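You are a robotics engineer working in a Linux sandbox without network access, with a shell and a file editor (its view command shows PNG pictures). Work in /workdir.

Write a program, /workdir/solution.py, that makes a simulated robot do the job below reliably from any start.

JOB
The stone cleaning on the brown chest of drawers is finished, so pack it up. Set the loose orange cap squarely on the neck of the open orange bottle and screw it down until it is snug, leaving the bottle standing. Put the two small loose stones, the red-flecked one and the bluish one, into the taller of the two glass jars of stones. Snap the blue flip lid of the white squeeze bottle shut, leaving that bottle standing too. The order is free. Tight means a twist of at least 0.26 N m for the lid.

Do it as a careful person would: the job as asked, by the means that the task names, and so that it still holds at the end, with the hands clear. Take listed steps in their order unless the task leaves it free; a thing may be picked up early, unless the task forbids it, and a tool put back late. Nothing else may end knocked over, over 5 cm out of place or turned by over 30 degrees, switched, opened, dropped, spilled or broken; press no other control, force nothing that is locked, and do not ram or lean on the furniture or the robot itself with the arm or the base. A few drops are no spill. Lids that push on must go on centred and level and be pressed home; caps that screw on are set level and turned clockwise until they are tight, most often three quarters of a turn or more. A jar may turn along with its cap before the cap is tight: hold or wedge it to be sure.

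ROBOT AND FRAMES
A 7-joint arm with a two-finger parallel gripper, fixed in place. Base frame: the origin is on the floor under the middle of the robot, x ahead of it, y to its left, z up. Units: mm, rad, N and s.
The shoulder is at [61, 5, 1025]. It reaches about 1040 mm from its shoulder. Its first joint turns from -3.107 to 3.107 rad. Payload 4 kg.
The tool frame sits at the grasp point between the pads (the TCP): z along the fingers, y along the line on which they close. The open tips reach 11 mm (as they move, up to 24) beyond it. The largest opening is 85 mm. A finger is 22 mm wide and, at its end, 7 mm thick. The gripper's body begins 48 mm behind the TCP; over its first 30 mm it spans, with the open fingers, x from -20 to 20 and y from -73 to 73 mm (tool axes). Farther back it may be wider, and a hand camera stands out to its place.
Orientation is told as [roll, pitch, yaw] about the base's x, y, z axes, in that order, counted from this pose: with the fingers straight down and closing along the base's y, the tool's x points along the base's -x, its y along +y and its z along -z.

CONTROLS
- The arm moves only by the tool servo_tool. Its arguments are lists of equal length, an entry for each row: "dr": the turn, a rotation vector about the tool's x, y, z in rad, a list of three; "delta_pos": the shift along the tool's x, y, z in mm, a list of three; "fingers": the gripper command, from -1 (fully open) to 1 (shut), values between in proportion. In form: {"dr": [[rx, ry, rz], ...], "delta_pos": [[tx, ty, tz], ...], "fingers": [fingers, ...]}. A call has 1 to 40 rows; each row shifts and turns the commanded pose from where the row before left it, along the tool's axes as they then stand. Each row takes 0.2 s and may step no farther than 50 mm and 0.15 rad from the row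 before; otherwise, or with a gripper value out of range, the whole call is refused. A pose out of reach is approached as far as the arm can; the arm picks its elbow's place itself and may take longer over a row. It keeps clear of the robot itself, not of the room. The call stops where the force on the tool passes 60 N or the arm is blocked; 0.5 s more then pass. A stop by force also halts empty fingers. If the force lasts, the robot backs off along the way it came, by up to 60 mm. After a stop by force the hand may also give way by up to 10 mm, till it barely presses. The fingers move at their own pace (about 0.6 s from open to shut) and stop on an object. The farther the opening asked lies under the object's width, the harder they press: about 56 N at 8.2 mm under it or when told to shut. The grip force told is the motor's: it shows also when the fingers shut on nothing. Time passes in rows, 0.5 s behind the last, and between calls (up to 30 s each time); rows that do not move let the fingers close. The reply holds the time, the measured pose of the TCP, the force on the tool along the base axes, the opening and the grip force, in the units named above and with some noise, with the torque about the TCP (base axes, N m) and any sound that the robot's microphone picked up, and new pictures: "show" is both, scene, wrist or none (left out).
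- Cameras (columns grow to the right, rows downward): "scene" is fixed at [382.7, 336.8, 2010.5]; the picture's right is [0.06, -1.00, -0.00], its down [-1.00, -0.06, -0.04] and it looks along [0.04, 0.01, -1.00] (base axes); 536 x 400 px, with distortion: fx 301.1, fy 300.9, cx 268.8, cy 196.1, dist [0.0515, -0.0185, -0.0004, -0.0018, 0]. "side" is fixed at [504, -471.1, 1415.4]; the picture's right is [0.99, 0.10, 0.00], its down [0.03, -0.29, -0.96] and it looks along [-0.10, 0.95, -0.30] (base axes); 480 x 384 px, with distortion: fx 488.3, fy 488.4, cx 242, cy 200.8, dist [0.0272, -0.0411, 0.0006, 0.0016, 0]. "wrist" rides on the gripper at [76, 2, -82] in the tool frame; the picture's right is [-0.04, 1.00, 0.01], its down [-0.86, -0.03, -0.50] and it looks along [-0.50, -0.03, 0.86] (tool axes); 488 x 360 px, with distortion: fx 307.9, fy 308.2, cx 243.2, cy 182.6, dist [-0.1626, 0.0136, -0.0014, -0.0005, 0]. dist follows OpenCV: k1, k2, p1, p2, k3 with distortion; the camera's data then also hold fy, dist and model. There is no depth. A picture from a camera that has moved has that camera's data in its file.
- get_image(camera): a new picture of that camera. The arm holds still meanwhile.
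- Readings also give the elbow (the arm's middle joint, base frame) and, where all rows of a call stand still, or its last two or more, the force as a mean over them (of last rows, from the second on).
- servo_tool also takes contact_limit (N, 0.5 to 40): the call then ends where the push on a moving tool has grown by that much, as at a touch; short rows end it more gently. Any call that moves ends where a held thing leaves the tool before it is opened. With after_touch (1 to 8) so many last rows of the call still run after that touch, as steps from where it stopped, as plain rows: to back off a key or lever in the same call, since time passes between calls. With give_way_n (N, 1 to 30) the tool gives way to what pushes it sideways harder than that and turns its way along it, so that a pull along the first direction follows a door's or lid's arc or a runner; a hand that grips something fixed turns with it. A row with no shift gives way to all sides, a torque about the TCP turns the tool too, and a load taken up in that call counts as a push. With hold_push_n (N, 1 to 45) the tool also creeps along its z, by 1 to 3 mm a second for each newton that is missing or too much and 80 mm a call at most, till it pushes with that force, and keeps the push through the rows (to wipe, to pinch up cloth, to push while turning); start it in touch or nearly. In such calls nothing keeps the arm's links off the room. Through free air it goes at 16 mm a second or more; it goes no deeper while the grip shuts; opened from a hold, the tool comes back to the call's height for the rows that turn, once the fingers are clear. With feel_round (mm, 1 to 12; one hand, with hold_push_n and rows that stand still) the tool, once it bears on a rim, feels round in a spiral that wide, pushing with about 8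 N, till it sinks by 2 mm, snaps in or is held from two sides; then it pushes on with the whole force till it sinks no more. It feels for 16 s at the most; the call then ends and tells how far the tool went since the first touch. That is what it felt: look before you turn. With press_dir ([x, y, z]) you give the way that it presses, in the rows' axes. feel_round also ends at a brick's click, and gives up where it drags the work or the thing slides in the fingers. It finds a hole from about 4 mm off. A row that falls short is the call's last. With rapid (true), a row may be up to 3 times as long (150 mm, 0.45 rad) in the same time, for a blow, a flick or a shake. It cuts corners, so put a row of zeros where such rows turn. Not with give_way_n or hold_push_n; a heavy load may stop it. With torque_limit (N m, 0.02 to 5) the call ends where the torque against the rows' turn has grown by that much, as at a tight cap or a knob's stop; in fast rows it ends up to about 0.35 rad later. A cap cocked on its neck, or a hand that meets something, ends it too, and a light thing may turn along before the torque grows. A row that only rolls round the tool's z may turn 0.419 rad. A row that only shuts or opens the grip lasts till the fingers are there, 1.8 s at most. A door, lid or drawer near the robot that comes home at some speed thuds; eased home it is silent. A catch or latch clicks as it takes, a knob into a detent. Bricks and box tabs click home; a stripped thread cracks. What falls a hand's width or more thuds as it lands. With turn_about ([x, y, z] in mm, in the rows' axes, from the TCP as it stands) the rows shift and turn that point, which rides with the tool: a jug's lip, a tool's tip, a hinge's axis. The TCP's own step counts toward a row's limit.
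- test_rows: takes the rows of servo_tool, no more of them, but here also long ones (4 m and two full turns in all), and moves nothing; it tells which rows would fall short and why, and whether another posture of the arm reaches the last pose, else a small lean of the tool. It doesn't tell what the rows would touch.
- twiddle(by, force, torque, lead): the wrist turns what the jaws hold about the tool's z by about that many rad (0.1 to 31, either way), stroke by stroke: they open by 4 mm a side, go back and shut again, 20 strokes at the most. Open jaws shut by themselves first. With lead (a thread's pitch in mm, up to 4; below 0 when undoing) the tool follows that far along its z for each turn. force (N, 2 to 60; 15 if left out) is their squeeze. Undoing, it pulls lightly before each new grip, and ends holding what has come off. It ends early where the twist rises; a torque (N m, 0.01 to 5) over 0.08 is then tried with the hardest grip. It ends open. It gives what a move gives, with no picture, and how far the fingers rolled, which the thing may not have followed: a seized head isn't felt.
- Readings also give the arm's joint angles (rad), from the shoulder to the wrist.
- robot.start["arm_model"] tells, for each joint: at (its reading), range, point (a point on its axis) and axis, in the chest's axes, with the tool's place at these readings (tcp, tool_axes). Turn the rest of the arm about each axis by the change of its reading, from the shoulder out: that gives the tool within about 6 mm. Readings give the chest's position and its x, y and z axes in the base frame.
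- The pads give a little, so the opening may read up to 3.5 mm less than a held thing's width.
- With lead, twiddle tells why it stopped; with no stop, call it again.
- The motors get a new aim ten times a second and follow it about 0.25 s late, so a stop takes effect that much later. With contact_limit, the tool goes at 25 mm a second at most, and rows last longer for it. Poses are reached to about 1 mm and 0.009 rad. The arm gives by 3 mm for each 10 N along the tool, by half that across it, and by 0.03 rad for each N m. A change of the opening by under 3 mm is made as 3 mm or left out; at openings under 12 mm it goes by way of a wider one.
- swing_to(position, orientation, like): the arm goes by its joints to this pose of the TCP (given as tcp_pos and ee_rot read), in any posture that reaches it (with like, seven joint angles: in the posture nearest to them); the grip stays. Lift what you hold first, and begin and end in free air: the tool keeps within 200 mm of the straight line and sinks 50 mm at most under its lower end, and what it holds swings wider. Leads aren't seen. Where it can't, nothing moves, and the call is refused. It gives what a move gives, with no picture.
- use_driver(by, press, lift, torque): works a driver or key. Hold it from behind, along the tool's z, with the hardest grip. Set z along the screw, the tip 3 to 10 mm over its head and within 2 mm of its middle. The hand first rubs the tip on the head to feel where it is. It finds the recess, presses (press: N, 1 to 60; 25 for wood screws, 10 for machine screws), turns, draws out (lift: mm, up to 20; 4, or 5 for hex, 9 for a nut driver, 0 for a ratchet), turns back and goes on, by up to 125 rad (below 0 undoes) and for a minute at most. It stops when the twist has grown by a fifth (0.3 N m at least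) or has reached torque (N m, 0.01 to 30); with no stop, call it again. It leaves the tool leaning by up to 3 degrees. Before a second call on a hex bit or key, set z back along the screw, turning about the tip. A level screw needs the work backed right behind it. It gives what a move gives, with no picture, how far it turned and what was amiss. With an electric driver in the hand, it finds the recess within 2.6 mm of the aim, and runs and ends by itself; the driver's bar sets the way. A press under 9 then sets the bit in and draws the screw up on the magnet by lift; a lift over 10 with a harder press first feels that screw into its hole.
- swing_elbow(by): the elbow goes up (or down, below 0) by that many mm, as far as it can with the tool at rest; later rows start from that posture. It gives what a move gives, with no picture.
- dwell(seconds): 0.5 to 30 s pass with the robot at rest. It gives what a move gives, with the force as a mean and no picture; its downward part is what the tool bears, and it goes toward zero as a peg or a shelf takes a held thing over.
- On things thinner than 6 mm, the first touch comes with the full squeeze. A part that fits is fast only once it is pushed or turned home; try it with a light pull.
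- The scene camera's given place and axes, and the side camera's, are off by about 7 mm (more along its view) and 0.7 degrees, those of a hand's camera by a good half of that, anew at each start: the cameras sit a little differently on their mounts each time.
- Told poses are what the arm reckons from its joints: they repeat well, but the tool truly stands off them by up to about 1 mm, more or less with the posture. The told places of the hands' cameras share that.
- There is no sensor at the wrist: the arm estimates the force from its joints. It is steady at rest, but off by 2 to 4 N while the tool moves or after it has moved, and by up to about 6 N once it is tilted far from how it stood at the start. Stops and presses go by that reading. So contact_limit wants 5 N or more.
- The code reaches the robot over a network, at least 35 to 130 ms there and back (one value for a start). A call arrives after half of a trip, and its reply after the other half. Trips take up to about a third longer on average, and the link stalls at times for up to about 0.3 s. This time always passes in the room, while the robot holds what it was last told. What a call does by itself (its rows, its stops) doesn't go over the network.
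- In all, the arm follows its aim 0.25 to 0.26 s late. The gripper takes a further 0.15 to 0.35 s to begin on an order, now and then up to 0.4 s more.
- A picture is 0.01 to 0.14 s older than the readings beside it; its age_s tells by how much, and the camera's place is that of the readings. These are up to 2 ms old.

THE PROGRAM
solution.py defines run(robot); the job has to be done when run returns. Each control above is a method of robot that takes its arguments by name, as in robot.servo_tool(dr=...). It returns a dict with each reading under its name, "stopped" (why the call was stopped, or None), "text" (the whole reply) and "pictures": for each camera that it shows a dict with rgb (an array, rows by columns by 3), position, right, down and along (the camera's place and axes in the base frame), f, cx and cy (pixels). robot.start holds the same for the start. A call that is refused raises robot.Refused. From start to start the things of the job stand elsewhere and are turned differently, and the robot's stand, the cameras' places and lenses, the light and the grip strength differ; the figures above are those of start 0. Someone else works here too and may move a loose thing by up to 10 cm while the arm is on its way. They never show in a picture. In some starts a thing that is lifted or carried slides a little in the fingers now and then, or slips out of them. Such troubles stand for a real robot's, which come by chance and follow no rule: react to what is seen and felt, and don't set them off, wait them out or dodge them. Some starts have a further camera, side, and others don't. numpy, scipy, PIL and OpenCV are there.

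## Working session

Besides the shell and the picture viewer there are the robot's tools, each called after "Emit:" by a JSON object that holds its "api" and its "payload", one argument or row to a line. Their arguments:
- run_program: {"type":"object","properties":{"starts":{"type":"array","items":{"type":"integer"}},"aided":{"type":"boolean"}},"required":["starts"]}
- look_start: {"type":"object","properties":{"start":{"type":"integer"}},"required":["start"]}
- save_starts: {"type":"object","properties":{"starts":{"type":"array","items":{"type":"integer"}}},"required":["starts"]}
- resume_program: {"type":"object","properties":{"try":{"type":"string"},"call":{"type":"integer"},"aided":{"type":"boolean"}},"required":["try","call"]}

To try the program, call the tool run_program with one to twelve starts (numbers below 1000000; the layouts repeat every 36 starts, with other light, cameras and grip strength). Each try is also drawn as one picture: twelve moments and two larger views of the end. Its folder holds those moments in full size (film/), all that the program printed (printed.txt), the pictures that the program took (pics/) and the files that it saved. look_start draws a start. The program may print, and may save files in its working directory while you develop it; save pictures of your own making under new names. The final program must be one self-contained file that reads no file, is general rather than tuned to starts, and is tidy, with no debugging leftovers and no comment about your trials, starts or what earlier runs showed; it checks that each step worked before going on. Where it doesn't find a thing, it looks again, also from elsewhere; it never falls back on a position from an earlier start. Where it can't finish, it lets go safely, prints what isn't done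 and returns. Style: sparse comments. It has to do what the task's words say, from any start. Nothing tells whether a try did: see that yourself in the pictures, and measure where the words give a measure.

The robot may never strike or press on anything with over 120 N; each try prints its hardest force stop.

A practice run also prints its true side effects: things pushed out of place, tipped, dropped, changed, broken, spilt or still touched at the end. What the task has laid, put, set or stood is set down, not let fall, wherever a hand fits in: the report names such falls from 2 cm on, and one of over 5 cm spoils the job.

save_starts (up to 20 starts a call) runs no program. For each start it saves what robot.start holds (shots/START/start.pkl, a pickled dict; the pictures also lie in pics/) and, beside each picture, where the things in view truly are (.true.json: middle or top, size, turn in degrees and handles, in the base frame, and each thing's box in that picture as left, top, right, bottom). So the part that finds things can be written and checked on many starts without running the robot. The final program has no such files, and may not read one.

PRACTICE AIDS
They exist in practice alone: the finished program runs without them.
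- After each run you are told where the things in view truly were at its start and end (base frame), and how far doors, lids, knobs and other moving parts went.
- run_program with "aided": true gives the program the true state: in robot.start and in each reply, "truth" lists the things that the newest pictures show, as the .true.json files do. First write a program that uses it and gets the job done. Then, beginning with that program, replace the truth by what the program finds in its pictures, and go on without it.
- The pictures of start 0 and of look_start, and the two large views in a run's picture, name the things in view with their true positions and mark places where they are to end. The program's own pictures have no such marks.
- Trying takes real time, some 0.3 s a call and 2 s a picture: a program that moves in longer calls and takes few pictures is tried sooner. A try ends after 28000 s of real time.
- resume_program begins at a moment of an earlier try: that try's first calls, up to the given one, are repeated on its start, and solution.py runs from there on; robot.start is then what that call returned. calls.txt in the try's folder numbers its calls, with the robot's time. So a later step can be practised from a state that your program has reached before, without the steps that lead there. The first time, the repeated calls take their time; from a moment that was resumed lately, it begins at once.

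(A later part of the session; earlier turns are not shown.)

View /workdir/v/a.png

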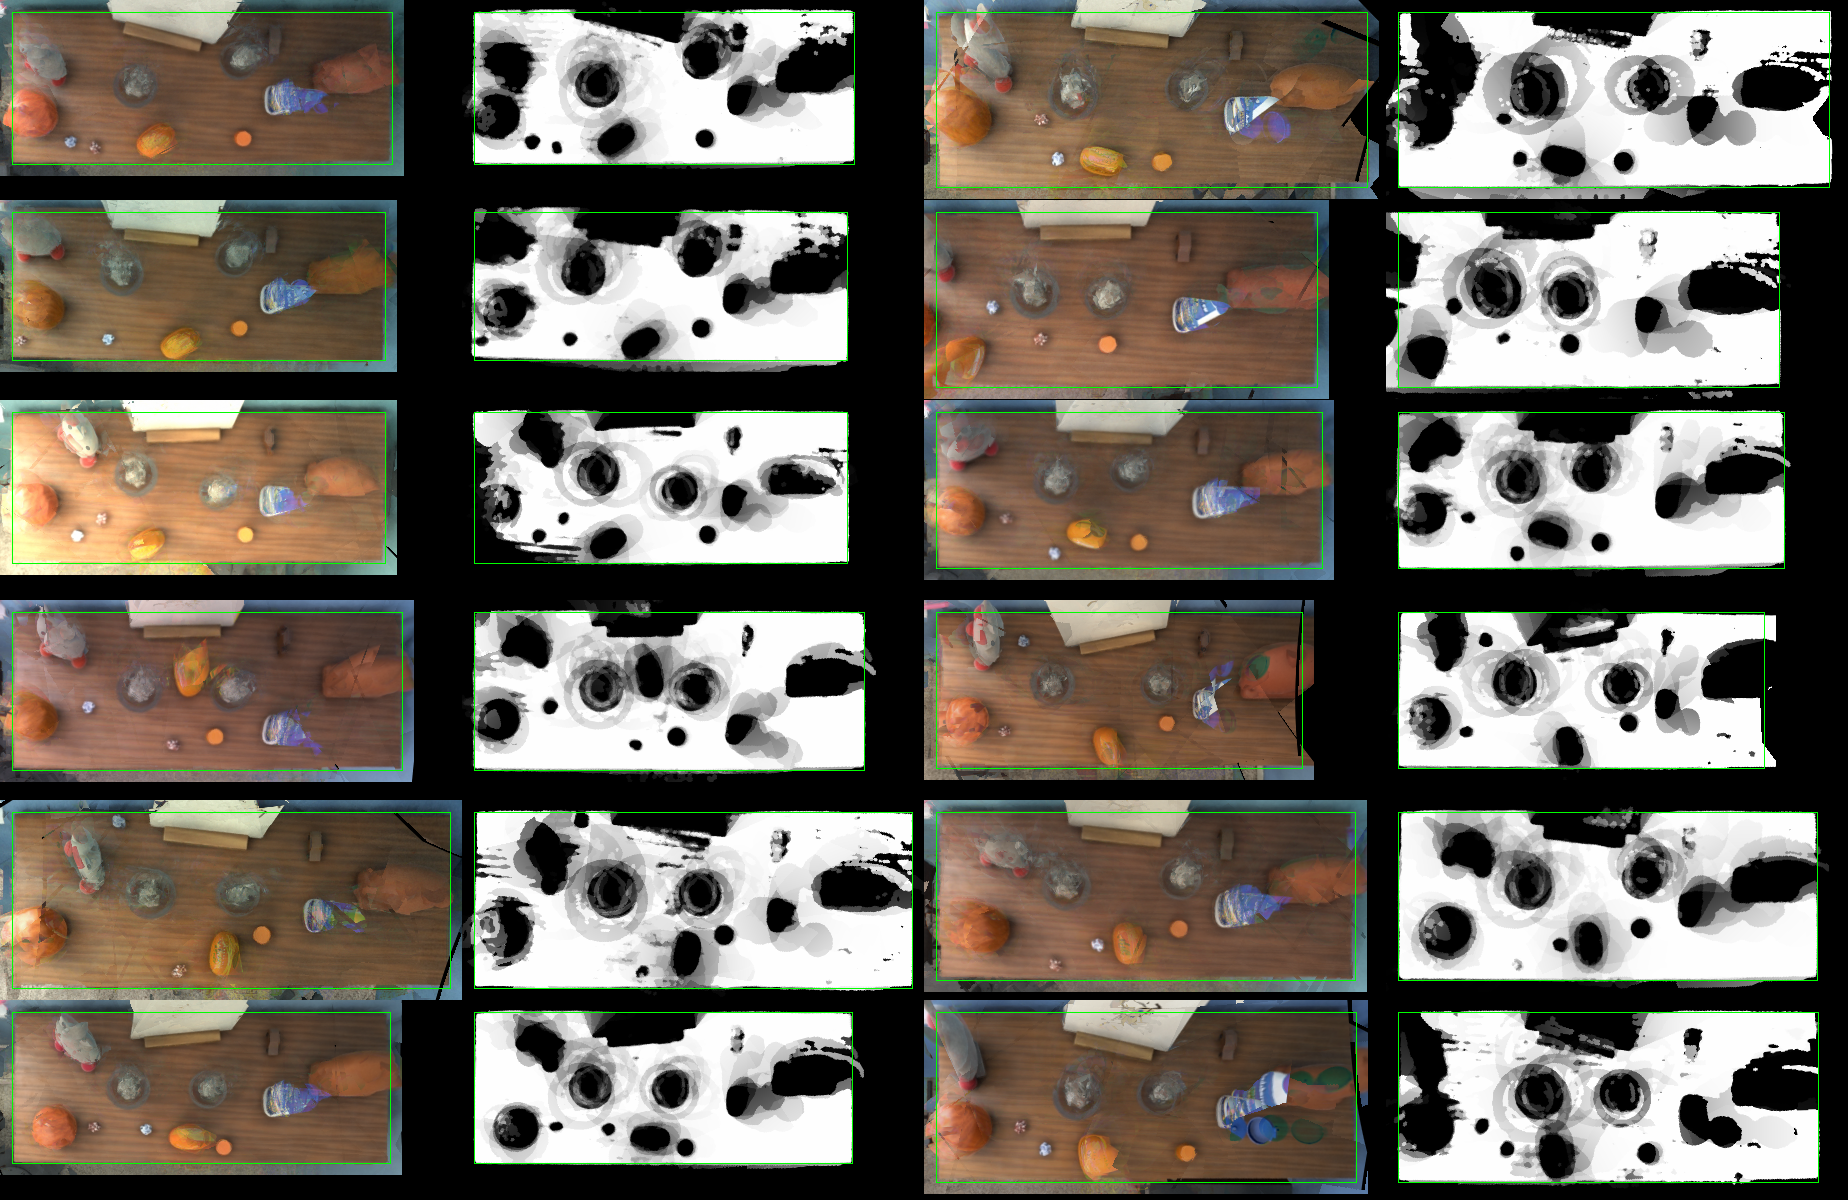

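```bash
cd /workdir && ls -la . src && cat src/10_geom.py src/20_arm.py
```

```text
.:
total 100
drwxr-xr-x  9 agent agent  4096 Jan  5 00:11 .
drwxr-xr-x 22 root  root   4096 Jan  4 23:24 ..
drwxr-xr-x  2 agent agent  4096 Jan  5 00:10 cache
-rw-r--r--  1 agent agent  1735 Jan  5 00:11 lib.py
-rw-r--r--  1 agent agent   827 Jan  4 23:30 mont.py
-rw-r--r--  1 agent agent  1388 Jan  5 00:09 mounts.pkl
drwxr-xr-x  2 agent agent  4096 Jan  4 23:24 pics
drwxr-xr-x 22 agent agent  4096 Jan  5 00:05 runs
drwxr-xr-x 62 agent agent  4096 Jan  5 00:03 shots
-rw-r--r--  1 agent agent   146 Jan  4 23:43 show.sh
-rw-r--r--  1 agent agent 19956 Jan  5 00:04 solution.py
drwxr-xr-x  2 agent agent  4096 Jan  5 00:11 src
drwxr-xr-x  3 agent agent  4096 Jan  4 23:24 start0
-rw-r--r--  1 agent agent  1018 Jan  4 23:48 t1.py
-rw-r--r--  1 agent agent   673 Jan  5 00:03 t2.py
-rw-r--r--  1 agent agent   486 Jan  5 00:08 t3.py
-rw-r--r--  1 agent agent   722 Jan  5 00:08 t4.py
-rw-r--r--  1 agent agent   627 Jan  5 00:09 t5.py
-rw-r--r--  1 agent agent   644 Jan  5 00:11 t6.py
drwxr-xr-x  2 agent agent  4096 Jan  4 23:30 v

src:
total 72
drwxr-xr-x 2 agent agent 4096 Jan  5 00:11 .
drwxr-xr-x 9 agent agent 4096 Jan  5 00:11 ..
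-rw-r--r-- 1 agent agent 6141 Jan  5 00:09 10_geom.py
-rw-r--r-- 1 agent agent 5513 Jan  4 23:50 20_arm.py
-rw-r--r-- 1 agent agent 2880 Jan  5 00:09 25_top.py
-rw-r--r-- 1 agent agent 1181 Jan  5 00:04 27_room.py
-rw-r--r-- 1 agent agent 3758 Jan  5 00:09 30_calib.py
-rw-r--r-- 1 agent agent 1780 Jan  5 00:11 35_map.py
-rw-r--r-- 1 agent agent  942 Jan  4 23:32 e1.py
-rw-r--r-- 1 agent agent 1071 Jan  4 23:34 e2.py
-rw-r--r-- 1 agent agent 1103 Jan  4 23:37 e3.py
-rw-r--r-- 1 agent agent  975 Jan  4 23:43 e4.py
-rw-r--r-- 1 agent agent 2123 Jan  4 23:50 e5.py
-rw-r--r-- 1 agent agent 3772 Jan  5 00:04 e6.py
-rw-r--r-- 1 agent agent 3507 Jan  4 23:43 x_base.py
-rw-r--r-- 1 agent agent  762 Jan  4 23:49 x_log.py
"""Cap the orange bottle, put the two loose stones into the tall jar and snap the flip lid shut."""
import itertools

import cv2
import numpy as np
from scipy import ndimage, optimize
from scipy.spatial.transform import Rotation

UP = np.array([0.0, 0.0, 1.0])
DOWN = np.diag([-1.0, 1.0, -1.0])
OPEN = 85.0


class Trouble(Exception):
    """A step did not work; it may be tried again."""


# ---------------------------------------------------------------- geometry

def norm(v):
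    return np.linalg.norm(v, axis=-1)


def unit(v):
    v = np.asarray(v, float)
    return v / np.maximum(norm(v), 1e-9)[..., None]


def rot(vector):
    return cv2.Rodrigues(np.asarray(vector, float))[0]


def rotvec(matrix):
    return Rotation.from_matrix(matrix).as_rotvec()


def wrap(angle):
    return (angle + np.pi) % (2 * np.pi) - np.pi


def heading(angle):
    return np.stack([np.cos(angle), np.sin(angle), np.zeros_like(angle)], -1)


def bearing(v):
    return np.arctan2(v[1], v[0])


def around(count):
    return np.arange(count) * 2 * np.pi / count


def at_height(point, z):
    return np.array([point[0], point[1], z], float)


def tool_axes(yaw, pitch=0.0, roll=0.0):
    """Fingers down, the hand camera towards `yaw`; a positive pitch swings the tips that way."""
    return rot(UP * (yaw + np.pi)) @ DOWN @ rot([0, pitch, 0]) @ rot([roll, 0, 0])


def tip_reach(width):
    """How far the finger tips lie beyond the TCP at this opening."""
    return np.sqrt(57.5 ** 2 - (width / 2 - 5.7) ** 2) - 33.2


def finger_boxes(width):
    tip, y = tip_reach(width), width / 2
    boxes = [((-11, 11), (y, y + 7.5), (tip - 38, tip)),
             ((-19.5, 19.5), (y, y + 16), (tip - 58, tip - 38)),
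             ((-14, 14), (y, y + 32), (tip - 66, tip - 44)),
             ((-19.5, 19.5), (0.3 * y, y + 14), (-75, tip - 56)),
             ((-14, 14), (y, 46 + 0.66 * y), (-75, tip - 58)),
             ((-19.5, 19.5), (0, 63 + 0.25 * y), (-95, -60))]
    return boxes + [(xs, (-ys[1], -ys[0]), zs) for xs, ys, zs in boxes]


def box_points(box, step):
    axes = [np.linspace(lo, hi, int(np.ceil((hi - lo) / step)) + 1) for lo, hi in box]
    grid = np.stack(np.meshgrid(*axes, indexing="ij"), -1)
    shell = np.ones(grid.shape[:3], bool)
    shell[1:-1, 1:-1, 1:-1] = False
    return grid[shell]


def hand_points(width):
    """Points on the surface of the fingers, the hand's fittings and the wrist, in the tool frame."""
    fittings = [((58, 110), (-26, 26), (-112, -63)), ((40, 62), (-15, 15), (-122, -95)),
                ((-61, -38), (-22, 22), (-120, -70)), ((40, 86), (-46, 46), (-165, -130))]
    tube = [heading(around(14)) * (40 if z > -130 else 48) + UP * z for z in range(-85, -370, -25)]
    return np.vstack([box_points(b, 22) for b in finger_boxes(width) + fittings] + tube)


class View:
    """A picture with its camera; the columns of `axes` are right, down and along."""

    def __init__(self, picture, width=None):
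        self.rgb = np.ascontiguousarray(picture["rgb"], np.uint8)
        self.told_eye = np.array(picture["position"], float)
        self.told_axes = Rotation.from_matrix(
            np.column_stack([picture["right"], picture["down"], picture["along"]])).as_matrix()
        self.eye, self.axes = self.told_eye, self.told_axes
        self.focal = np.array([picture["f"], picture.get("fy", picture["f"])], float)
        self.centre = np.array([picture["cx"], picture["cy"]], float)
        self.dist = np.array(picture.get("dist", np.zeros(5)), float)
        self.size = np.array(self.rgb.shape[1::-1])
        self.width = width
        self.usable = np.ones(self.rgb.shape[:2], bool)

    def correct(self, mount):
        self.eye = self.told_eye + self.told_axes @ mount[:3]
        self.axes = self.told_axes @ rot(mount[3:])

    def distort(self, x, y):
        k1, k2, p1, p2, k3 = self.dist
        r2 = np.minimum(x * x + y * y, 3.0)
        gain = 1 + r2 * (k1 + r2 * (k2 + r2 * k3))
        return (x * gain + 2 * p1 * x * y + p2 * (r2 + 2 * x * x),
                y * gain + 2 * p2 * x * y + p1 * (r2 + 2 * y * y))

    def project(self, points):
        local = (np.asarray(points) - self.eye) @ self.axes
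        depth = np.maximum(local[..., 2], 1e-3)
        x, y = local[..., 0] / depth, local[..., 1] / depth
        pixels = np.stack(self.distort(x, y), -1) * self.focal + self.centre
        return np.where((x * x + y * y < 1.9)[..., None], pixels, -1e3)

    def rays(self, pixels):
        """Directions of these pixels in the camera's own axes."""
        seen = (np.asarray(pixels, float) - self.centre) / self.focal
        flat = seen.copy()
        for _ in range(25):
            flat = np.clip(flat + seen - np.stack(self.distort(flat[..., 0], flat[..., 1]), -1), -2, 2)
        return unit(np.concatenate([flat, np.ones_like(flat[..., :1])], -1))

    def on_level(self, pixels, z):
        rays = self.rays(pixels) @ self.axes.T
        return self.eye + rays * ((z - self.eye[2]) / np.minimum(rays[..., 2:], -1e-3))

    def sample(self, image, points):
        """The image's values where these points show; 0 outside of it."""
        pixels = self.project(points).astype(np.float32)
        grid = pixels.reshape(-1, pixels.shape[-2] if pixels.ndim > 1 else 1, 2)
        values = cv2.remap(np.asarray(image, np.float32), grid, None, cv2.INTER_LINEAR)
        return values.reshape(pixels.shape[:-1] + image.shape[2:])

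    def sees(self, points):
        return self.sample(self.usable, points) > 0.99

    def cover(self, points):
        """Mask of the convex outline of these points."""
        mask = np.zeros(self.rgb.shape[:2], np.uint8)
        pixels = self.project(points)
        pixels = pixels[pixels[:, 0] > -999]
        if len(pixels):
            cv2.fillConvexPoly(mask, cv2.convexHull(np.round(pixels).astype(np.int32)), 1)
        return mask > 0

    def mask_fingers(self, position, axes):
        self.usable = np.ones(self.rgb.shape[:2], bool)
        for box in finger_boxes(self.width):
            grown = [(lo - 5, hi + 5) for lo, hi in box]
            self.usable &= ~self.cover(position + box_points(grown, 10) @ axes.T)


# ---------------------------------------------------------------- the arm

class Arm:
    """Readings, the commanded pose, and a simple elbow-up model of the joints."""

    def __init__(self, robot):
        self.robot = robot
        model = robot.start["arm_model"]
        points = np.array(model["point"])
        self.shoulder = at_height(points[0], points[1][2]) + robot.start["chest position"]
        self.upper, self.fore = norm(points[3] - points[1]), norm(points[5] - points[3])
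        self.hand = norm(np.array(model["tcp"]) - points[5])
        self.read(robot.start)
        self.aim = self.pose
        self.opening = min(self.width, OPEN)
        camera = View(robot.start["pictures"]["wrist"])
        self.camera_at = (camera.eye - self.position) @ self.axes
        self.camera_axes = self.axes.T @ camera.axes

    def read(self, reply):
        self.reply = reply
        self.position = np.array(reply["tcp_pos"], float)
        self.axes = Rotation.from_euler("xyz", reply["ee_rot"]).as_matrix() @ DOWN
        self.pose = self.position, self.axes
        self.force = np.array(reply.get("mean force", reply["ft_force"]), float)
        self.moment = np.array(reply["moment"], float)
        self.width = float(reply["grip_width"])
        self.joints = np.array(reply["joint angles"], float)
        self.stopped = reply["stopped"]
        self.fell_short = "out of reach" in reply["text"]
        self.heard = str(reply.get("heard", ""))

    def posture(self, position, axes):
        wrist = position - self.hand * axes[:, 2] - self.shoulder
        a, b = self.upper, self.fore
        span = np.clip(norm(wrist), a - b + 1, a + b - 0.01)
        elbow = np.pi - np.arccos((a * a + b * b - span * span) / (2 * a * b))
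        lift = np.arccos(unit(wrist)[2]) - np.arccos((a * a + span * span - b * b) / (2 * a * span))
        m = (rot(UP * bearing(wrist)) @ rot([0, lift + elbow, 0])).T @ axes
        return np.array([bearing(wrist), lift, 0.0, elbow, -np.arctan2(m[1, 2], m[0, 2]),
                         np.arccos(np.clip(m[2, 2], -1, 1)), np.arctan2(m[2, 1], m[2, 0])])

    def pose_of(self, q):
        upper = rot(UP * q[0]) @ rot([0, q[1], 0])
        fore = upper @ rot([0, q[3], 0])
        axes = fore @ rot(-UP * q[4]) @ rot([0, q[5], 0]) @ rot(UP * (np.pi - q[6]))
        return self.shoulder + self.upper * upper[:, 2] + self.fore * fore[:, 2] + self.hand * axes[:, 2], axes

    def reaches(self, position, axes):
        q = self.posture(position, axes)
        return bool(abs(q[0]) < 2.0 and q[1] > 0.17 and 0.32 < q[3] < 2.35
                    and abs(q[4]) < 2.0 and 0.3 < q[5] < 1.95 and abs(q[6]) < 2.75)

    def eased(self, position, axes):
        """This pose, with the tool leant just as far as it takes to reach it; or None."""
        side = unit(np.cross(position - self.shoulder, UP))
        for lean in np.arange(0, 1.2, 0.04):
            for sign in (1, -1):
                leant = rot(side * lean * sign) @ axes
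                if self.reaches(position, leant):
                    return position, leant
        return None

    def move(self, poses, step=40.0, turn=0.14, opening=None, rest=0, **options):
        """Go through these poses in straight legs; tell whether the last one was reached."""
        if opening is not None:
            self.opening = float(np.clip(opening, 0, OPEN))
        shifts, turns = [], []
        position, axes = self.aim
        for target, target_axes in poses:
            swing = rotvec(axes.T @ target_axes)
            count = int(np.ceil(max(norm(target - position) / step, norm(swing) / turn, 1e-6)))
            for i in range(count):
                shifts.append(((target - position) @ axes @ rot(swing * i / count) / count).tolist())
                turns.append((swing / count).tolist())
            position, axes = target, target_axes
        shifts += [[0.0] * 3] * rest
        turns += [[0.0] * 3] * rest
        for i in range(0, len(shifts), 40):
            fingers = [1 - 2 * self.opening / OPEN] * len(shifts[i:i + 40])
            self.read(self.robot.servo_tool(dr=turns[i:i + 40], delta_pos=shifts[i:i + 40],
                                            fingers=fingers, **options))
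            if self.stopped or self.fell_short:
                self.aim = self.pose
                return False
        self.aim = position, axes
        return True

    def shift(self, offset, **options):
        return self.move([(self.aim[0] + offset, self.aim[1])], **options)

    def grip(self, opening, rest=1):
        self.move([], opening=opening, rest=rest)

    def swing(self, position, axes):
        """Go by the joints into the elbow-up posture; tell whether the arm found a way."""
        try:
            self.read(self.robot.swing_to(position=position.tolist(), like=self.posture(position, axes).tolist(),
                                          orientation=Rotation.from_matrix(axes @ DOWN).as_euler("xyz").tolist()))
        except self.robot.Refused:
            return False
        self.aim = self.pose if self.stopped else (position, axes)
        return not self.stopped

    def camera_pose(self, eye, target, yaw):
        """The tool's pose that has the camera at `eye` see `target` clear of the fingers."""
        along = unit(target - eye)
        right = unit(np.cross(along, heading(yaw)))
        axes = np.column_stack([right, np.cross(along, right), along]) @ rot([-0.12, 0, 0]) @ self.camera_axes.T
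        return eye - axes @ self.camera_at, axes
```

```bash
cd /workdir && cat src/25_top.py src/27_room.py src/30_calib.py src/35_map.py
```

```text
# ---------------------------------------------------------------- the chest's top

def disc(radius):
    return cv2.getStructuringElement(cv2.MORPH_ELLIPSE, (2 * radius + 1,) * 2)


def morph(mask, operation, radius):
    return cv2.morphologyEx(mask.astype(np.uint8), operation, disc(radius)) > 0


def largest(mask, weights=None, share=1.0):
    """The biggest patch of a mask, and any others that have this share of its size."""
    labels, count = ndimage.label(mask)
    if not count:
        return mask
    sizes = ndimage.sum(mask if weights is None else weights, labels, range(1, count + 1))
    return np.isin(labels, 1 + np.flatnonzero(sizes >= share * sizes.max()))


def log_colour(rgb, blur=0.7):
    """Per pixel: redness log(R/G), blueness log(B/G) and log brightness."""
    r, g, b = np.log(cv2.GaussianBlur(rgb.astype(np.float32), (0, 0), blur) + 6).transpose(2, 0, 1)
    return np.dstack([r - g, b - g, (r + g) / 2])


class Top:
    """The chest's top: a level rectangle whose second axis points to the wall behind it."""

    def __init__(self, points, z, shoulder):
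        (x, y), size, angle = cv2.minAreaRect(points[:, :2].astype(np.float32))
        self.z = z
        self.centre = np.array([x, y, z])
        back = heading(np.radians(angle) + (np.pi / 2 if size[0] > size[1] else 0))
        self.back = back if back @ (self.centre - shoulder) > 0 else -back
        self.along = np.cross(self.back, UP)
        self.axes = np.column_stack([self.along, self.back, UP])
        self.half = np.array([max(size), min(size)]) / 2

    def point(self, local):
        return self.centre + np.asarray(local, float) @ self.axes.T

    def local(self, points):
        return (points - self.centre) @ self.axes

    def grid(self, step, margin=0.0):
        x, y = (np.arange(-half, half, s) for half, s in zip(self.half + margin, np.broadcast_to(step, 2)))
        return self.point(np.stack(np.meshgrid(x, y, [0.0], indexing="ij"), -1)[:, :, 0])

    def holds(self, points, margin=0.0):
        return np.all(np.abs(self.local(points)[..., :2]) < self.half - margin, -1)


def rough_top(scene, shoulder):
    """The big brown patch in the overhead picture, put at a common furniture height."""
    rows, columns = np.indices(scene.rgb.shape[:2])
    central = np.exp(-((columns - scene.centre[0]) ** 2 + (rows - scene.centre[1]) ** 2) / (2 * 130.0 ** 2))
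    colour = log_colour(scene.rgb, 1.5)
    warmth = 3 * colour[..., 0] - colour[..., 1]
    wood = morph(warmth > 0.5 * np.percentile(warmth[central > 0.7], 80), cv2.MORPH_OPEN, 2)
    wood = ndimage.binary_fill_holes(morph(wood, cv2.MORPH_CLOSE, 3))
    wood = largest(morph(wood, cv2.MORPH_OPEN, 8), central, 0.25)
    if wood.sum() < 3000:
        raise Trouble("the chest of drawers is not in view")
    z = 800.0
    return Top(scene.on_level(np.argwhere(wood)[::5, ::-1], z), z, shoulder)


class Room:
    """Distances to the chest, the two walls of its corner and whatever stands on it."""

    CELL = 5.0

    def __init__(self, top, heights):
        """`heights` gives, for points of the top, how high above them things reach."""
        self.top = top
        self.low = np.array([-top.half[0] - 150, -top.half[1] - 150, -20.0])
        high = np.array([top.half[0] + 40, top.half[1] + 40, 460.0])
        x, y, z = (np.arange(lo, hi, self.CELL) for lo, hi in zip(self.low, high))
        local = np.stack(np.meshgrid(x, y, [0.0], indexing="ij"), -1)[:, :, 0]
        level = np.where(top.holds(top.point(local), -20), heights(top.point(local)), -10.0)
        level[np.any(local[..., :2] > top.half + 10, -1)] = np.inf
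        self.distance = ndimage.distance_transform_edt(z > level[..., None]).astype(np.float32) * self.CELL

    def gaps(self, points):
        cells = np.round((self.top.local(points) - self.low) / self.CELL).astype(int)
        return self.distance[tuple(np.clip(cells, 0, np.array(self.distance.shape) - 1).T)]

    def clearance(self, poses, body):
        return min(self.gaps(position + body @ axes.T).min() for position, axes in poses)


# ---------------------------------------------------------------- the hand camera's true place

class Calibration:
    """Finds how the hand camera really sits, from features that its pictures share."""

    SPREAD = np.array([3.5, 3.5, 6.0, 0.006, 0.006, 0.006])

    def __init__(self):
        self.mount = np.zeros(6)
        self.views, self.features, self.pairs = [], [], []
        self.sift = cv2.SIFT_create(900, contrastThreshold=0.012, edgeThreshold=8, enable_precise_upscale=True)

    def add(self, view):
        grey = cv2.cvtColor(view.rgb, cv2.COLOR_RGB2GRAY)
        keys, codes = self.sift.detectAndCompute(grey, morph(view.usable, cv2.MORPH_ERODE, 4).astype(np.uint8))
        if len(keys) < 10:
            return
        rays = view.rays([key.pt for key in keys])
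        for other, (other_rays, other_codes) in zip(self.views, self.features):
            if norm(other.eye - view.eye) < 25:
                continue
            matches = np.array([(a.queryIdx, a.trainIdx) for a, b in cv2.BFMatcher().knnMatch(codes, other_codes, 2)
                                if a.distance < 0.8 * b.distance], int).reshape(-1, 2)
            a, b = rays[matches[:, 0]], other_rays[matches[:, 1]]
            good = np.abs(self.misses(view, other, a, b)) < 9
            if good.sum() >= 6:
                self.pairs.append((view, other, a[good], b[good]))
        self.views.append(view)
        self.features.append((rays, codes))

    @staticmethod
    def misses(first, second, a, b):
        """By about how many pixels matched rays pass each other."""
        base = unit(second.eye - first.eye)
        a, b = np.cross(a @ first.axes.T, base), np.cross(b @ second.axes.T, base)
        return first.focal[0] * (np.cross(a, b) @ base) / np.sqrt(norm(a) ** 2 + norm(b) ** 2 + 1e-6)

    def solve(self):
        def residuals(scaled):
            for view in self.views:
                view.correct(scaled * self.SPREAD)
            parts = [(self.misses(*pair), min(1, 40 / len(pair[2]))) for pair in self.pairs]
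            return np.concatenate([np.sign(e) * np.sqrt(w * np.log1p((e / soft) ** 2)) for e, w in parts] + [scaled])

        scaled = self.mount / self.SPREAD
        for soft in (2.0, 0.5):
            scaled = optimize.least_squares(residuals, scaled, ftol=1e-5, max_nfev=25).x
        self.mount = scaled * self.SPREAD
        for view in self.views:
            view.correct(self.mount)

    def cloud(self):
        """The matched features as points in space."""
        points = [np.zeros((0, 3))]
        for first, second, a, b in self.pairs:
            good = np.abs(self.misses(first, second, a, b)) < 1
            a, b = a[good] @ first.axes.T, b[good] @ second.axes.T
            across = np.cross(a, b)
            depth = np.sum(np.cross(second.eye - first.eye, b) * across, 1) / np.maximum(norm(across) ** 2, 1e-9)
            points.append((first.eye + a * depth[:, None])[(norm(across) > 0.15) & (depth > 0)])
        return np.vstack(points)


def top_height(views, top):
    """The level at which the wood grain of all pictures falls into one."""
    grains = []
    for view in views:
        colour = log_colour(view.rgb, 0.8)
        grain = colour[..., 2] - cv2.GaussianBlur(colour[..., 2], (0, 0), 3)
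        grain /= np.sqrt(cv2.GaussianBlur(grain ** 2, (0, 0), 5)) + 0.005
        grains.append(grain * (view.usable & (colour[..., 0] > 0.12)))
    grid = top.grid((9.0, 2.5))

    def agreement(z):
        stack = np.array([view.sample(grain, grid + UP * (z - top.z)) for view, grain in zip(views, grains)])
        return np.sum(stack.sum(0) ** 2) - np.sum(stack ** 2)

    z = max(top.z + np.arange(-150, 150, 4.0), key=agreement)
    return max(z + np.arange(-4, 4, 0.25), key=agreement)


# ---------------------------------------------------------------- what stands on the chest

def quantile(stack, seen, share):
    """Across the pictures that see each place, the value that this share of them lie under."""
    seen = seen.reshape(seen.shape + (1,) * (stack.ndim - seen.ndim))
    ordered = np.sort(np.where(seen, stack, np.inf), 0)
    rank = np.round(share * np.maximum(seen.sum(0) - 1, 0)).astype(int)
    return np.nan_to_num(np.take_along_axis(ordered, rank[None], 0)[0], posinf=0.0)


def classify(view, top):
    """Mark in a picture how its colours differ from the wood's, and which pixels are bare wood."""
    view.colour = log_colour(view.rgb)
    grid = top.grid(8.0, -20)
    samples = view.sample(view.colour, grid)[view.sees(grid)]
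    samples = samples[(samples[:, 0] > 0.15) & (samples[:, 1] < 0.03)]
    if len(samples) < 50:
        samples = view.colour.reshape(-1, 3)
    view.wood = np.median(samples, 0)
    view.tint = view.colour - view.wood
    red, blue, light = cv2.GaussianBlur(view.tint, (0, 0), 0.8).transpose(2, 0, 1)
    sheen = np.clip(0.6 * light + 0.1, 0.1, 0.55)
    pale = np.clip(-(red * view.wood[0] + blue * view.wood[1]) / max(norm(view.wood[:2]) ** 2, 0.01), -0.05, sheen)
    view.odd = np.hypot(red + pale * view.wood[0], blue + pale * view.wood[1])
    view.bare = ~morph(view.odd > 0.085, cv2.MORPH_CLOSE, 2) & view.usable


def exact_top(views, top, shoulder):
    grid = top.grid(4.0, (250, 150))
    seen = np.array([view.sees(grid) for view in views])
    wood = quantile(np.array([view.sample(view.bare, grid) for view in views]), seen, 0.45) > 0.5
    wood = morph(wood & (seen.sum(0) >= 2), cv2.MORPH_OPEN, 4)
    return Top(grid[wood & largest(morph(wood, cv2.MORPH_CLOSE, 6), share=0.3)], top.z, shoulder)
```

```bash
cd /workdir && cat src/e6.py src/x_log.py lib.py mont.py show.sh; cat t6.py
```

```text
class Job:
    def __init__(self,robot):
        self.robot=robot; self.arm=Arm(robot); self.body=hand_points(OPEN)
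    def route(self,*poses):
        arm=self.arm; path=[]
        for a,b in zip(poses,poses[1:]):
            a,b=arm.posture(*a),arm.posture(*b)
            n=int(np.abs((a-b)*[3,3,0,2,1,1,.6]).max()/0.2)+2
            path+=[arm.pose_of(a+(b-a)*t) for t in np.linspace(0,1,n+1)[1:]]
        return path
    def travel(self,pose,**k):
        arm=self.arm
        need=min(25,self.room.clearance([arm.aim,pose],self.body)-3)
        for lift in (0,50,100,150):
            via=[arm.eased(p+UP*lift,a) for p,a in (arm.aim,pose)] if lift else []
            if None in via: continue
            path=self.route(arm.aim,*via,pose)
            if self.room.clearance(path,self.body)>=need: break
        else: print('no way'); return
        ok=arm.move(path,rest=2,**k)
        if abs(arm.joints[2])>0.35: print('recentre',arm.joints[2],arm.swing(*pose))
        if not ok or lift: print(TAG,ok,lift,arm.joints,arm.stopped)
    def view_pose(self,eye,target,spin=0.0):
        arm=self.arm
        away=at_height(eye-arm.shoulder,0)
        easy=at_height(arm.shoulder+heading(np.clip(bearing(away),-1.2,1.2))*470,eye[2]+60)
        for pull in np.arange(0,1.01,0.04):
            found=[]
            for y in around(24):
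                p=arm.camera_pose(eye+(easy-eye)*pull,target,y); q=arm.posture(*p)
                if arm.reaches(*p) and q[1]>0.22 and abs(q[0])<1.5 and abs(q[6])<2.2 and p[1][2,2]<-0.45 and self.room.clearance([p],self.body)>25:
                    found.append((abs(q[6]-spin)+norm(q-arm.joints),p))
            if found: return min(found,key=lambda f:f[0])[1]
    def look(self,eye,target,spin=0.0):
        p=self.view_pose(eye,target,spin)
        if p is None: print('no view',TAG); return
        self.travel(p,show='wrist')
def unknown(top,extra=0):
    return Room(top,lambda p: np.where(top.local(p)[...,1]>top.half[1]-110,350,275)+extra)
def run(robot):
    j=Job(robot); arm=j.arm
    top=rough_top(View(robot.start['pictures']['scene']),arm.shoulder)
    j.room=unknown(top,70)
    if arm.position[2]<1250: arm.move([(at_height(arm.position,1250),arm.axes)])
    azm=bearing(arm.position-arm.shoulder); spin=np.clip(arm.posture(*arm.pose)[6],-2.0,2.0)
    for r,z,k in [(440,1260,1),(400,1260,1),(440,1260,.5),(400,1230,0),(460,1230,1)]:
        ok=arm.swing(at_height(arm.shoulder+heading(azm)*r,z),tool_axes(azm+spin*k))
        if ok: break
        print('swing refused')
    near=np.clip(top.local(arm.shoulder)[0],-150,150)
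    TAG[0]='first'
    for i,(s,w) in enumerate([(-150,1.5*np.sign(spin)),(0,0),(150,-1.5*np.sign(spin))]):
        j.look(top.point([near+s,-120+abs(s)*0.3,600]),top.point([near*0.7,0,0]),w)
    z=TRUTH['tall jar']['foot_top_z'][0]
    v=View(robot.start['pictures']['scene'])
    corners=top.point([[a*top.half[0],b*top.half[1],0] for a in(1,-1) for b in (1,-1)])
    top=Top(v.on_level(v.project(corners),z),z,arm.shoulder)
    j.room=unknown(top)
    TAG[0]='survey'
    for b,ss in [(-0.9,[.6,.25,-.1,-.45,-.8]),(0.2,[-.9,-.6,-.3,0,.3,.6])]:
        for s in ss:
            j.look(top.point([s*top.half[0],b*top.half[1],500]),top.point([s*0.8*top.half[0],0,0]))
    robot.get_image(camera='scene')
    for n,h in [('cream cleanser flip lid',230),('cleaner bottle',200),('tall jar',220)]:
        TAG[0]=n; t=TRUTH[n]
        c=np.array(t['pivot']) if 'pivot' in t else at_height(t['centre'],t['foot_top_z'][1])
        away=unit(at_height(c-arm.shoulder,0)); side=np.cross(UP,away)
        for u,w in [(-30,90),(-90,0),(-30,-90),(30,0)]:
            j.look(c+away*u+side*w+UP*h,c)
    TAG[0]='end'
    j.look(top.point([near,-top.half[1]-50,560]),top.point([near,-top.half[1]-550,0]))
import pickle, builtins
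_f=open('out.txt','w')
def print(*a,**k): builtins.print(*a,file=_f,flush=True,**k)
np.set_printoptions(precision=2,suppress=True,linewidth=200)
LOG=[]; TRUTH={}; TAG=['']
class Spy:
    def __init__(s,r):
        s._r=r; s.start=r.start; s.Refused=r.Refused; s._note('start',{},r.start)
    def _note(s,n,k,o):
        LOG.append((n,TAG[0],k,o))
        for t in o.get('truth') or []: TRUTH[t['name']]=t
    def __getattr__(s,n):
        def f(**k):
            o=getattr(s._r,n)(**k); s._note(n,k,o); return o
        return f
_run=run
def run(robot):
    try: _run(Spy(robot))
    except Exception:
        import traceback; print(traceback.format_exc()); builtins.print('EXCEPTION')
    finally: pickle.dump(LOG,open('log.pkl','wb'))
import pickle,glob,sys,time,os
for f in sorted(glob.glob('/workdir/src/[0-9]*.py')): exec(compile(open(f).read(),f,'exec'))
from mont import montage
np.set_printoptions(precision=1,suppress=True,linewidth=200)
def load(d):
    L=pickle.load(open(d+'/log.pkl','rb'))
    class R: start=L[0][3]
    arm=Arm(R); V=[]; T={}; S=[]
    for n,tag,k,o in L:
        if 'tcp_pos' in o: arm.read(o)
        for t in o.get('truth') or []: T[t['name']]=t
        for c,p in o['pictures'].items():
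            v=View(p,arm.width); v.tag=tag; v.T=dict(T); v.pose=arm.pose
            if c=='wrist': v.mask_fingers(*arm.pose); V.append(v)
            if c=='scene': S.append(v)
    return arm,V,S,T
def runs(p): return sorted(glob.glob(f'/workdir/runs/{p}*'),key=lambda d:(d.split('_start')[0],int(d.split('start')[-1])))
def bgr(v): return v.rgb[...,::-1].copy()
def draw(im,v,P,c=(0,255,0),sc=1,off=(0,0)):
    for p in v.project(np.reshape(P,(-1,3))): cv2.circle(im,tuple(np.round((p-off+.5)*sc-.5).astype(int)),0 if sc<2 else 1,c,-1)
def loadc(d):
    arm,V,S,T=load(d)
    f=d+'/mount.npy'; f='/workdir/cache/'+d.split('/')[-1]+'.npy'; os.makedirs('/workdir/cache',exist_ok=True)
    if not os.path.exists(f):
        c=Calibration()
        for v in V[1:30]: c.add(v)
        c.solve(); np.save(f,c.mount)
    m=np.load(f)
    for v in V: v.correct(m); v.mask_fingers(*v.pose)
    return arm,V,S,T
def prep(d):
    arm,V,S,T=loadc(d); z0=T['tall jar']['foot_top_z'][0]
    top=rough_top(S[0],arm.shoulder)
    top=Top(S[0].on_level(S[0].project(top.grid(10.).reshape(-1,3)),z0),z0,arm.shoulder)
    sv=[v for v in V if v.tag in('first','survey')]
    for v in V: classify(v,top)
    top=exact_top(sv,top,arm.shoulder)
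    return arm,V,sv,T,top
import cv2,numpy as np,sys
def montage(ims,cols,out,labels=None):
    h=max(i.shape[0] for i in ims);w=max(i.shape[1] for i in ims)
    rows=(len(ims)+cols-1)//cols
    M=np.zeros((rows*h,cols*w,3),np.uint8)
    for k,i in enumerate(ims):
        if i.ndim==2:i=np.dstack([i]*3)
        y,x=k//cols*h,k%cols*w
        M[y:y+i.shape[0],x:x+i.shape[1]]=i
        if labels is not None:
            cv2.putText(M,str(labels[k]),(x+3,y+14),0,0.5,(0,0,0),3);cv2.putText(M,str(labels[k]),(x+3,y+14),0,0.5,(0,255,255),1)
    cv2.imwrite(out,M)
if __name__=='__main__':
    out,cols,sc=sys.argv[1],int(sys.argv[2]),float(sys.argv[3])
    fs=sys.argv[4:]
    montage([cv2.resize(cv2.imread(f),None,fx=sc,fy=sc,interpolation=cv2.INTER_CUBIC if sc>1 else cv2.INTER_AREA) for f in fs],cols,out,[f.replace('/pics','')[-22:-4] for f in fs])
d=$(ls -d runs/* | tail -${1:-1} | head -1); cut -c1-300 $d/out.txt | sed "s/'//g; s/foot_top_z/ft/; s/centre: //; s/\.0\b//g; s/, / /g; s/ {}//"
from lib import *
ims=[]
for d in runs('010'):
    arm,V,sv,T,top=prep(d); print(d[-7:],top.half,top.half/top.z*800)
    g=top.grid(2.5,30); 
    seen=np.array([v.sees(g) for v in sv])
    o=quantile(np.array([v.sample(v.rgb,g+UP*12) for v in sv]),seen,.5)[...,::-1]
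    w=np.array([np.exp(-(norm((g-v.eye)[...,:2])/(v.eye[2]-top.z)/0.4)**2) for v in sv])*seen
    b=(np.array([v.sample(v.bare,g) for v in sv])*w).sum(0)/(w.sum(0)+1e-9)
    for x in (o,np.dstack([b*255]*3)): 
        x=np.ascontiguousarray(np.rot90(x.astype(np.uint8))); cv2.rectangle(x,(12,12),(x.shape[1]-12,x.shape[0]-12),(0,255,0)); ims.append(x)
montage(ims,4,'v/a.png')
```

```bash
cd /workdir && python3 t6.py >/dev/null; python3 mont.py v/b.png 3 1.2 start0/pics/000_*.png; ls runs runs/005_start5/pics runs/004_start5/pics
```

```text
runs:
002_start0
003_start5
004_start5
005_start5
006_start0
006_start4
007_start0
007_start4
010_start1
010_start11
010_start13
010_start15
010_start16
010_start18
010_start19
010_start2
010_start3
010_start4
010_start7
010_start8

runs/004_start5/pics:
000_scene.json
000_scene.png
000_side.json
000_side.png
000_wrist.json
000_wrist.png
004_wrist.json
004_wrist.png
006_wrist.json
006_wrist.png
009_wrist.json
009_wrist.png
010_wrist.json
010_wrist.png
011_wrist.json
011_wrist.png
013_wrist.json
013_wrist.png
014_wrist.json
014_wrist.png
015_wrist.json
015_wrist.png
016_wrist.json
016_wrist.png
018_wrist.json
018_wrist.png
019_wrist.json
019_wrist.png
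020_wrist.json
020_wrist.png
021_wrist.json
021_wrist.png
023_wrist.json
023_wrist.png
024_wrist.json
024_wrist.png
025_wrist.json
025_wrist.png
026_wrist.json
026_wrist.png
028_wrist.json
028_wrist.png
029_wrist.json
029_wrist.png
030_wrist.json
030_wrist.png
031_wrist.json
031_wrist.png
033_side.json
033_side.png

runs/005_start5/pics:
000_scene.json
000_scene.png
000_side.json
000_side.png
000_wrist.json
000_wrist.png
004_wrist.json
004_wrist.png
005_wrist.json
005_wrist.png
007_wrist.json
007_wrist.png
008_wrist.json
008_wrist.png
009_wrist.json
009_wrist.png
010_wrist.json
010_wrist.png
012_wrist.json
012_wrist.png
013_wrist.json
013_wrist.png
014_wrist.json
014_wrist.png
015_wrist.json
015_wrist.png
016_wrist.json
016_wrist.png
018_wrist.json
018_wrist.png
019_wrist.json
019_wrist.png
020_wrist.json
020_wrist.png
021_wrist.json
021_wrist.png
022_wrist.json
022_wrist.png
023_wrist.json
023_wrist.png
025_wrist.json
025_wrist.png
026_wrist.json
026_wrist.png
027_wrist.json
027_wrist.png
028_side.json
028_side.png
```

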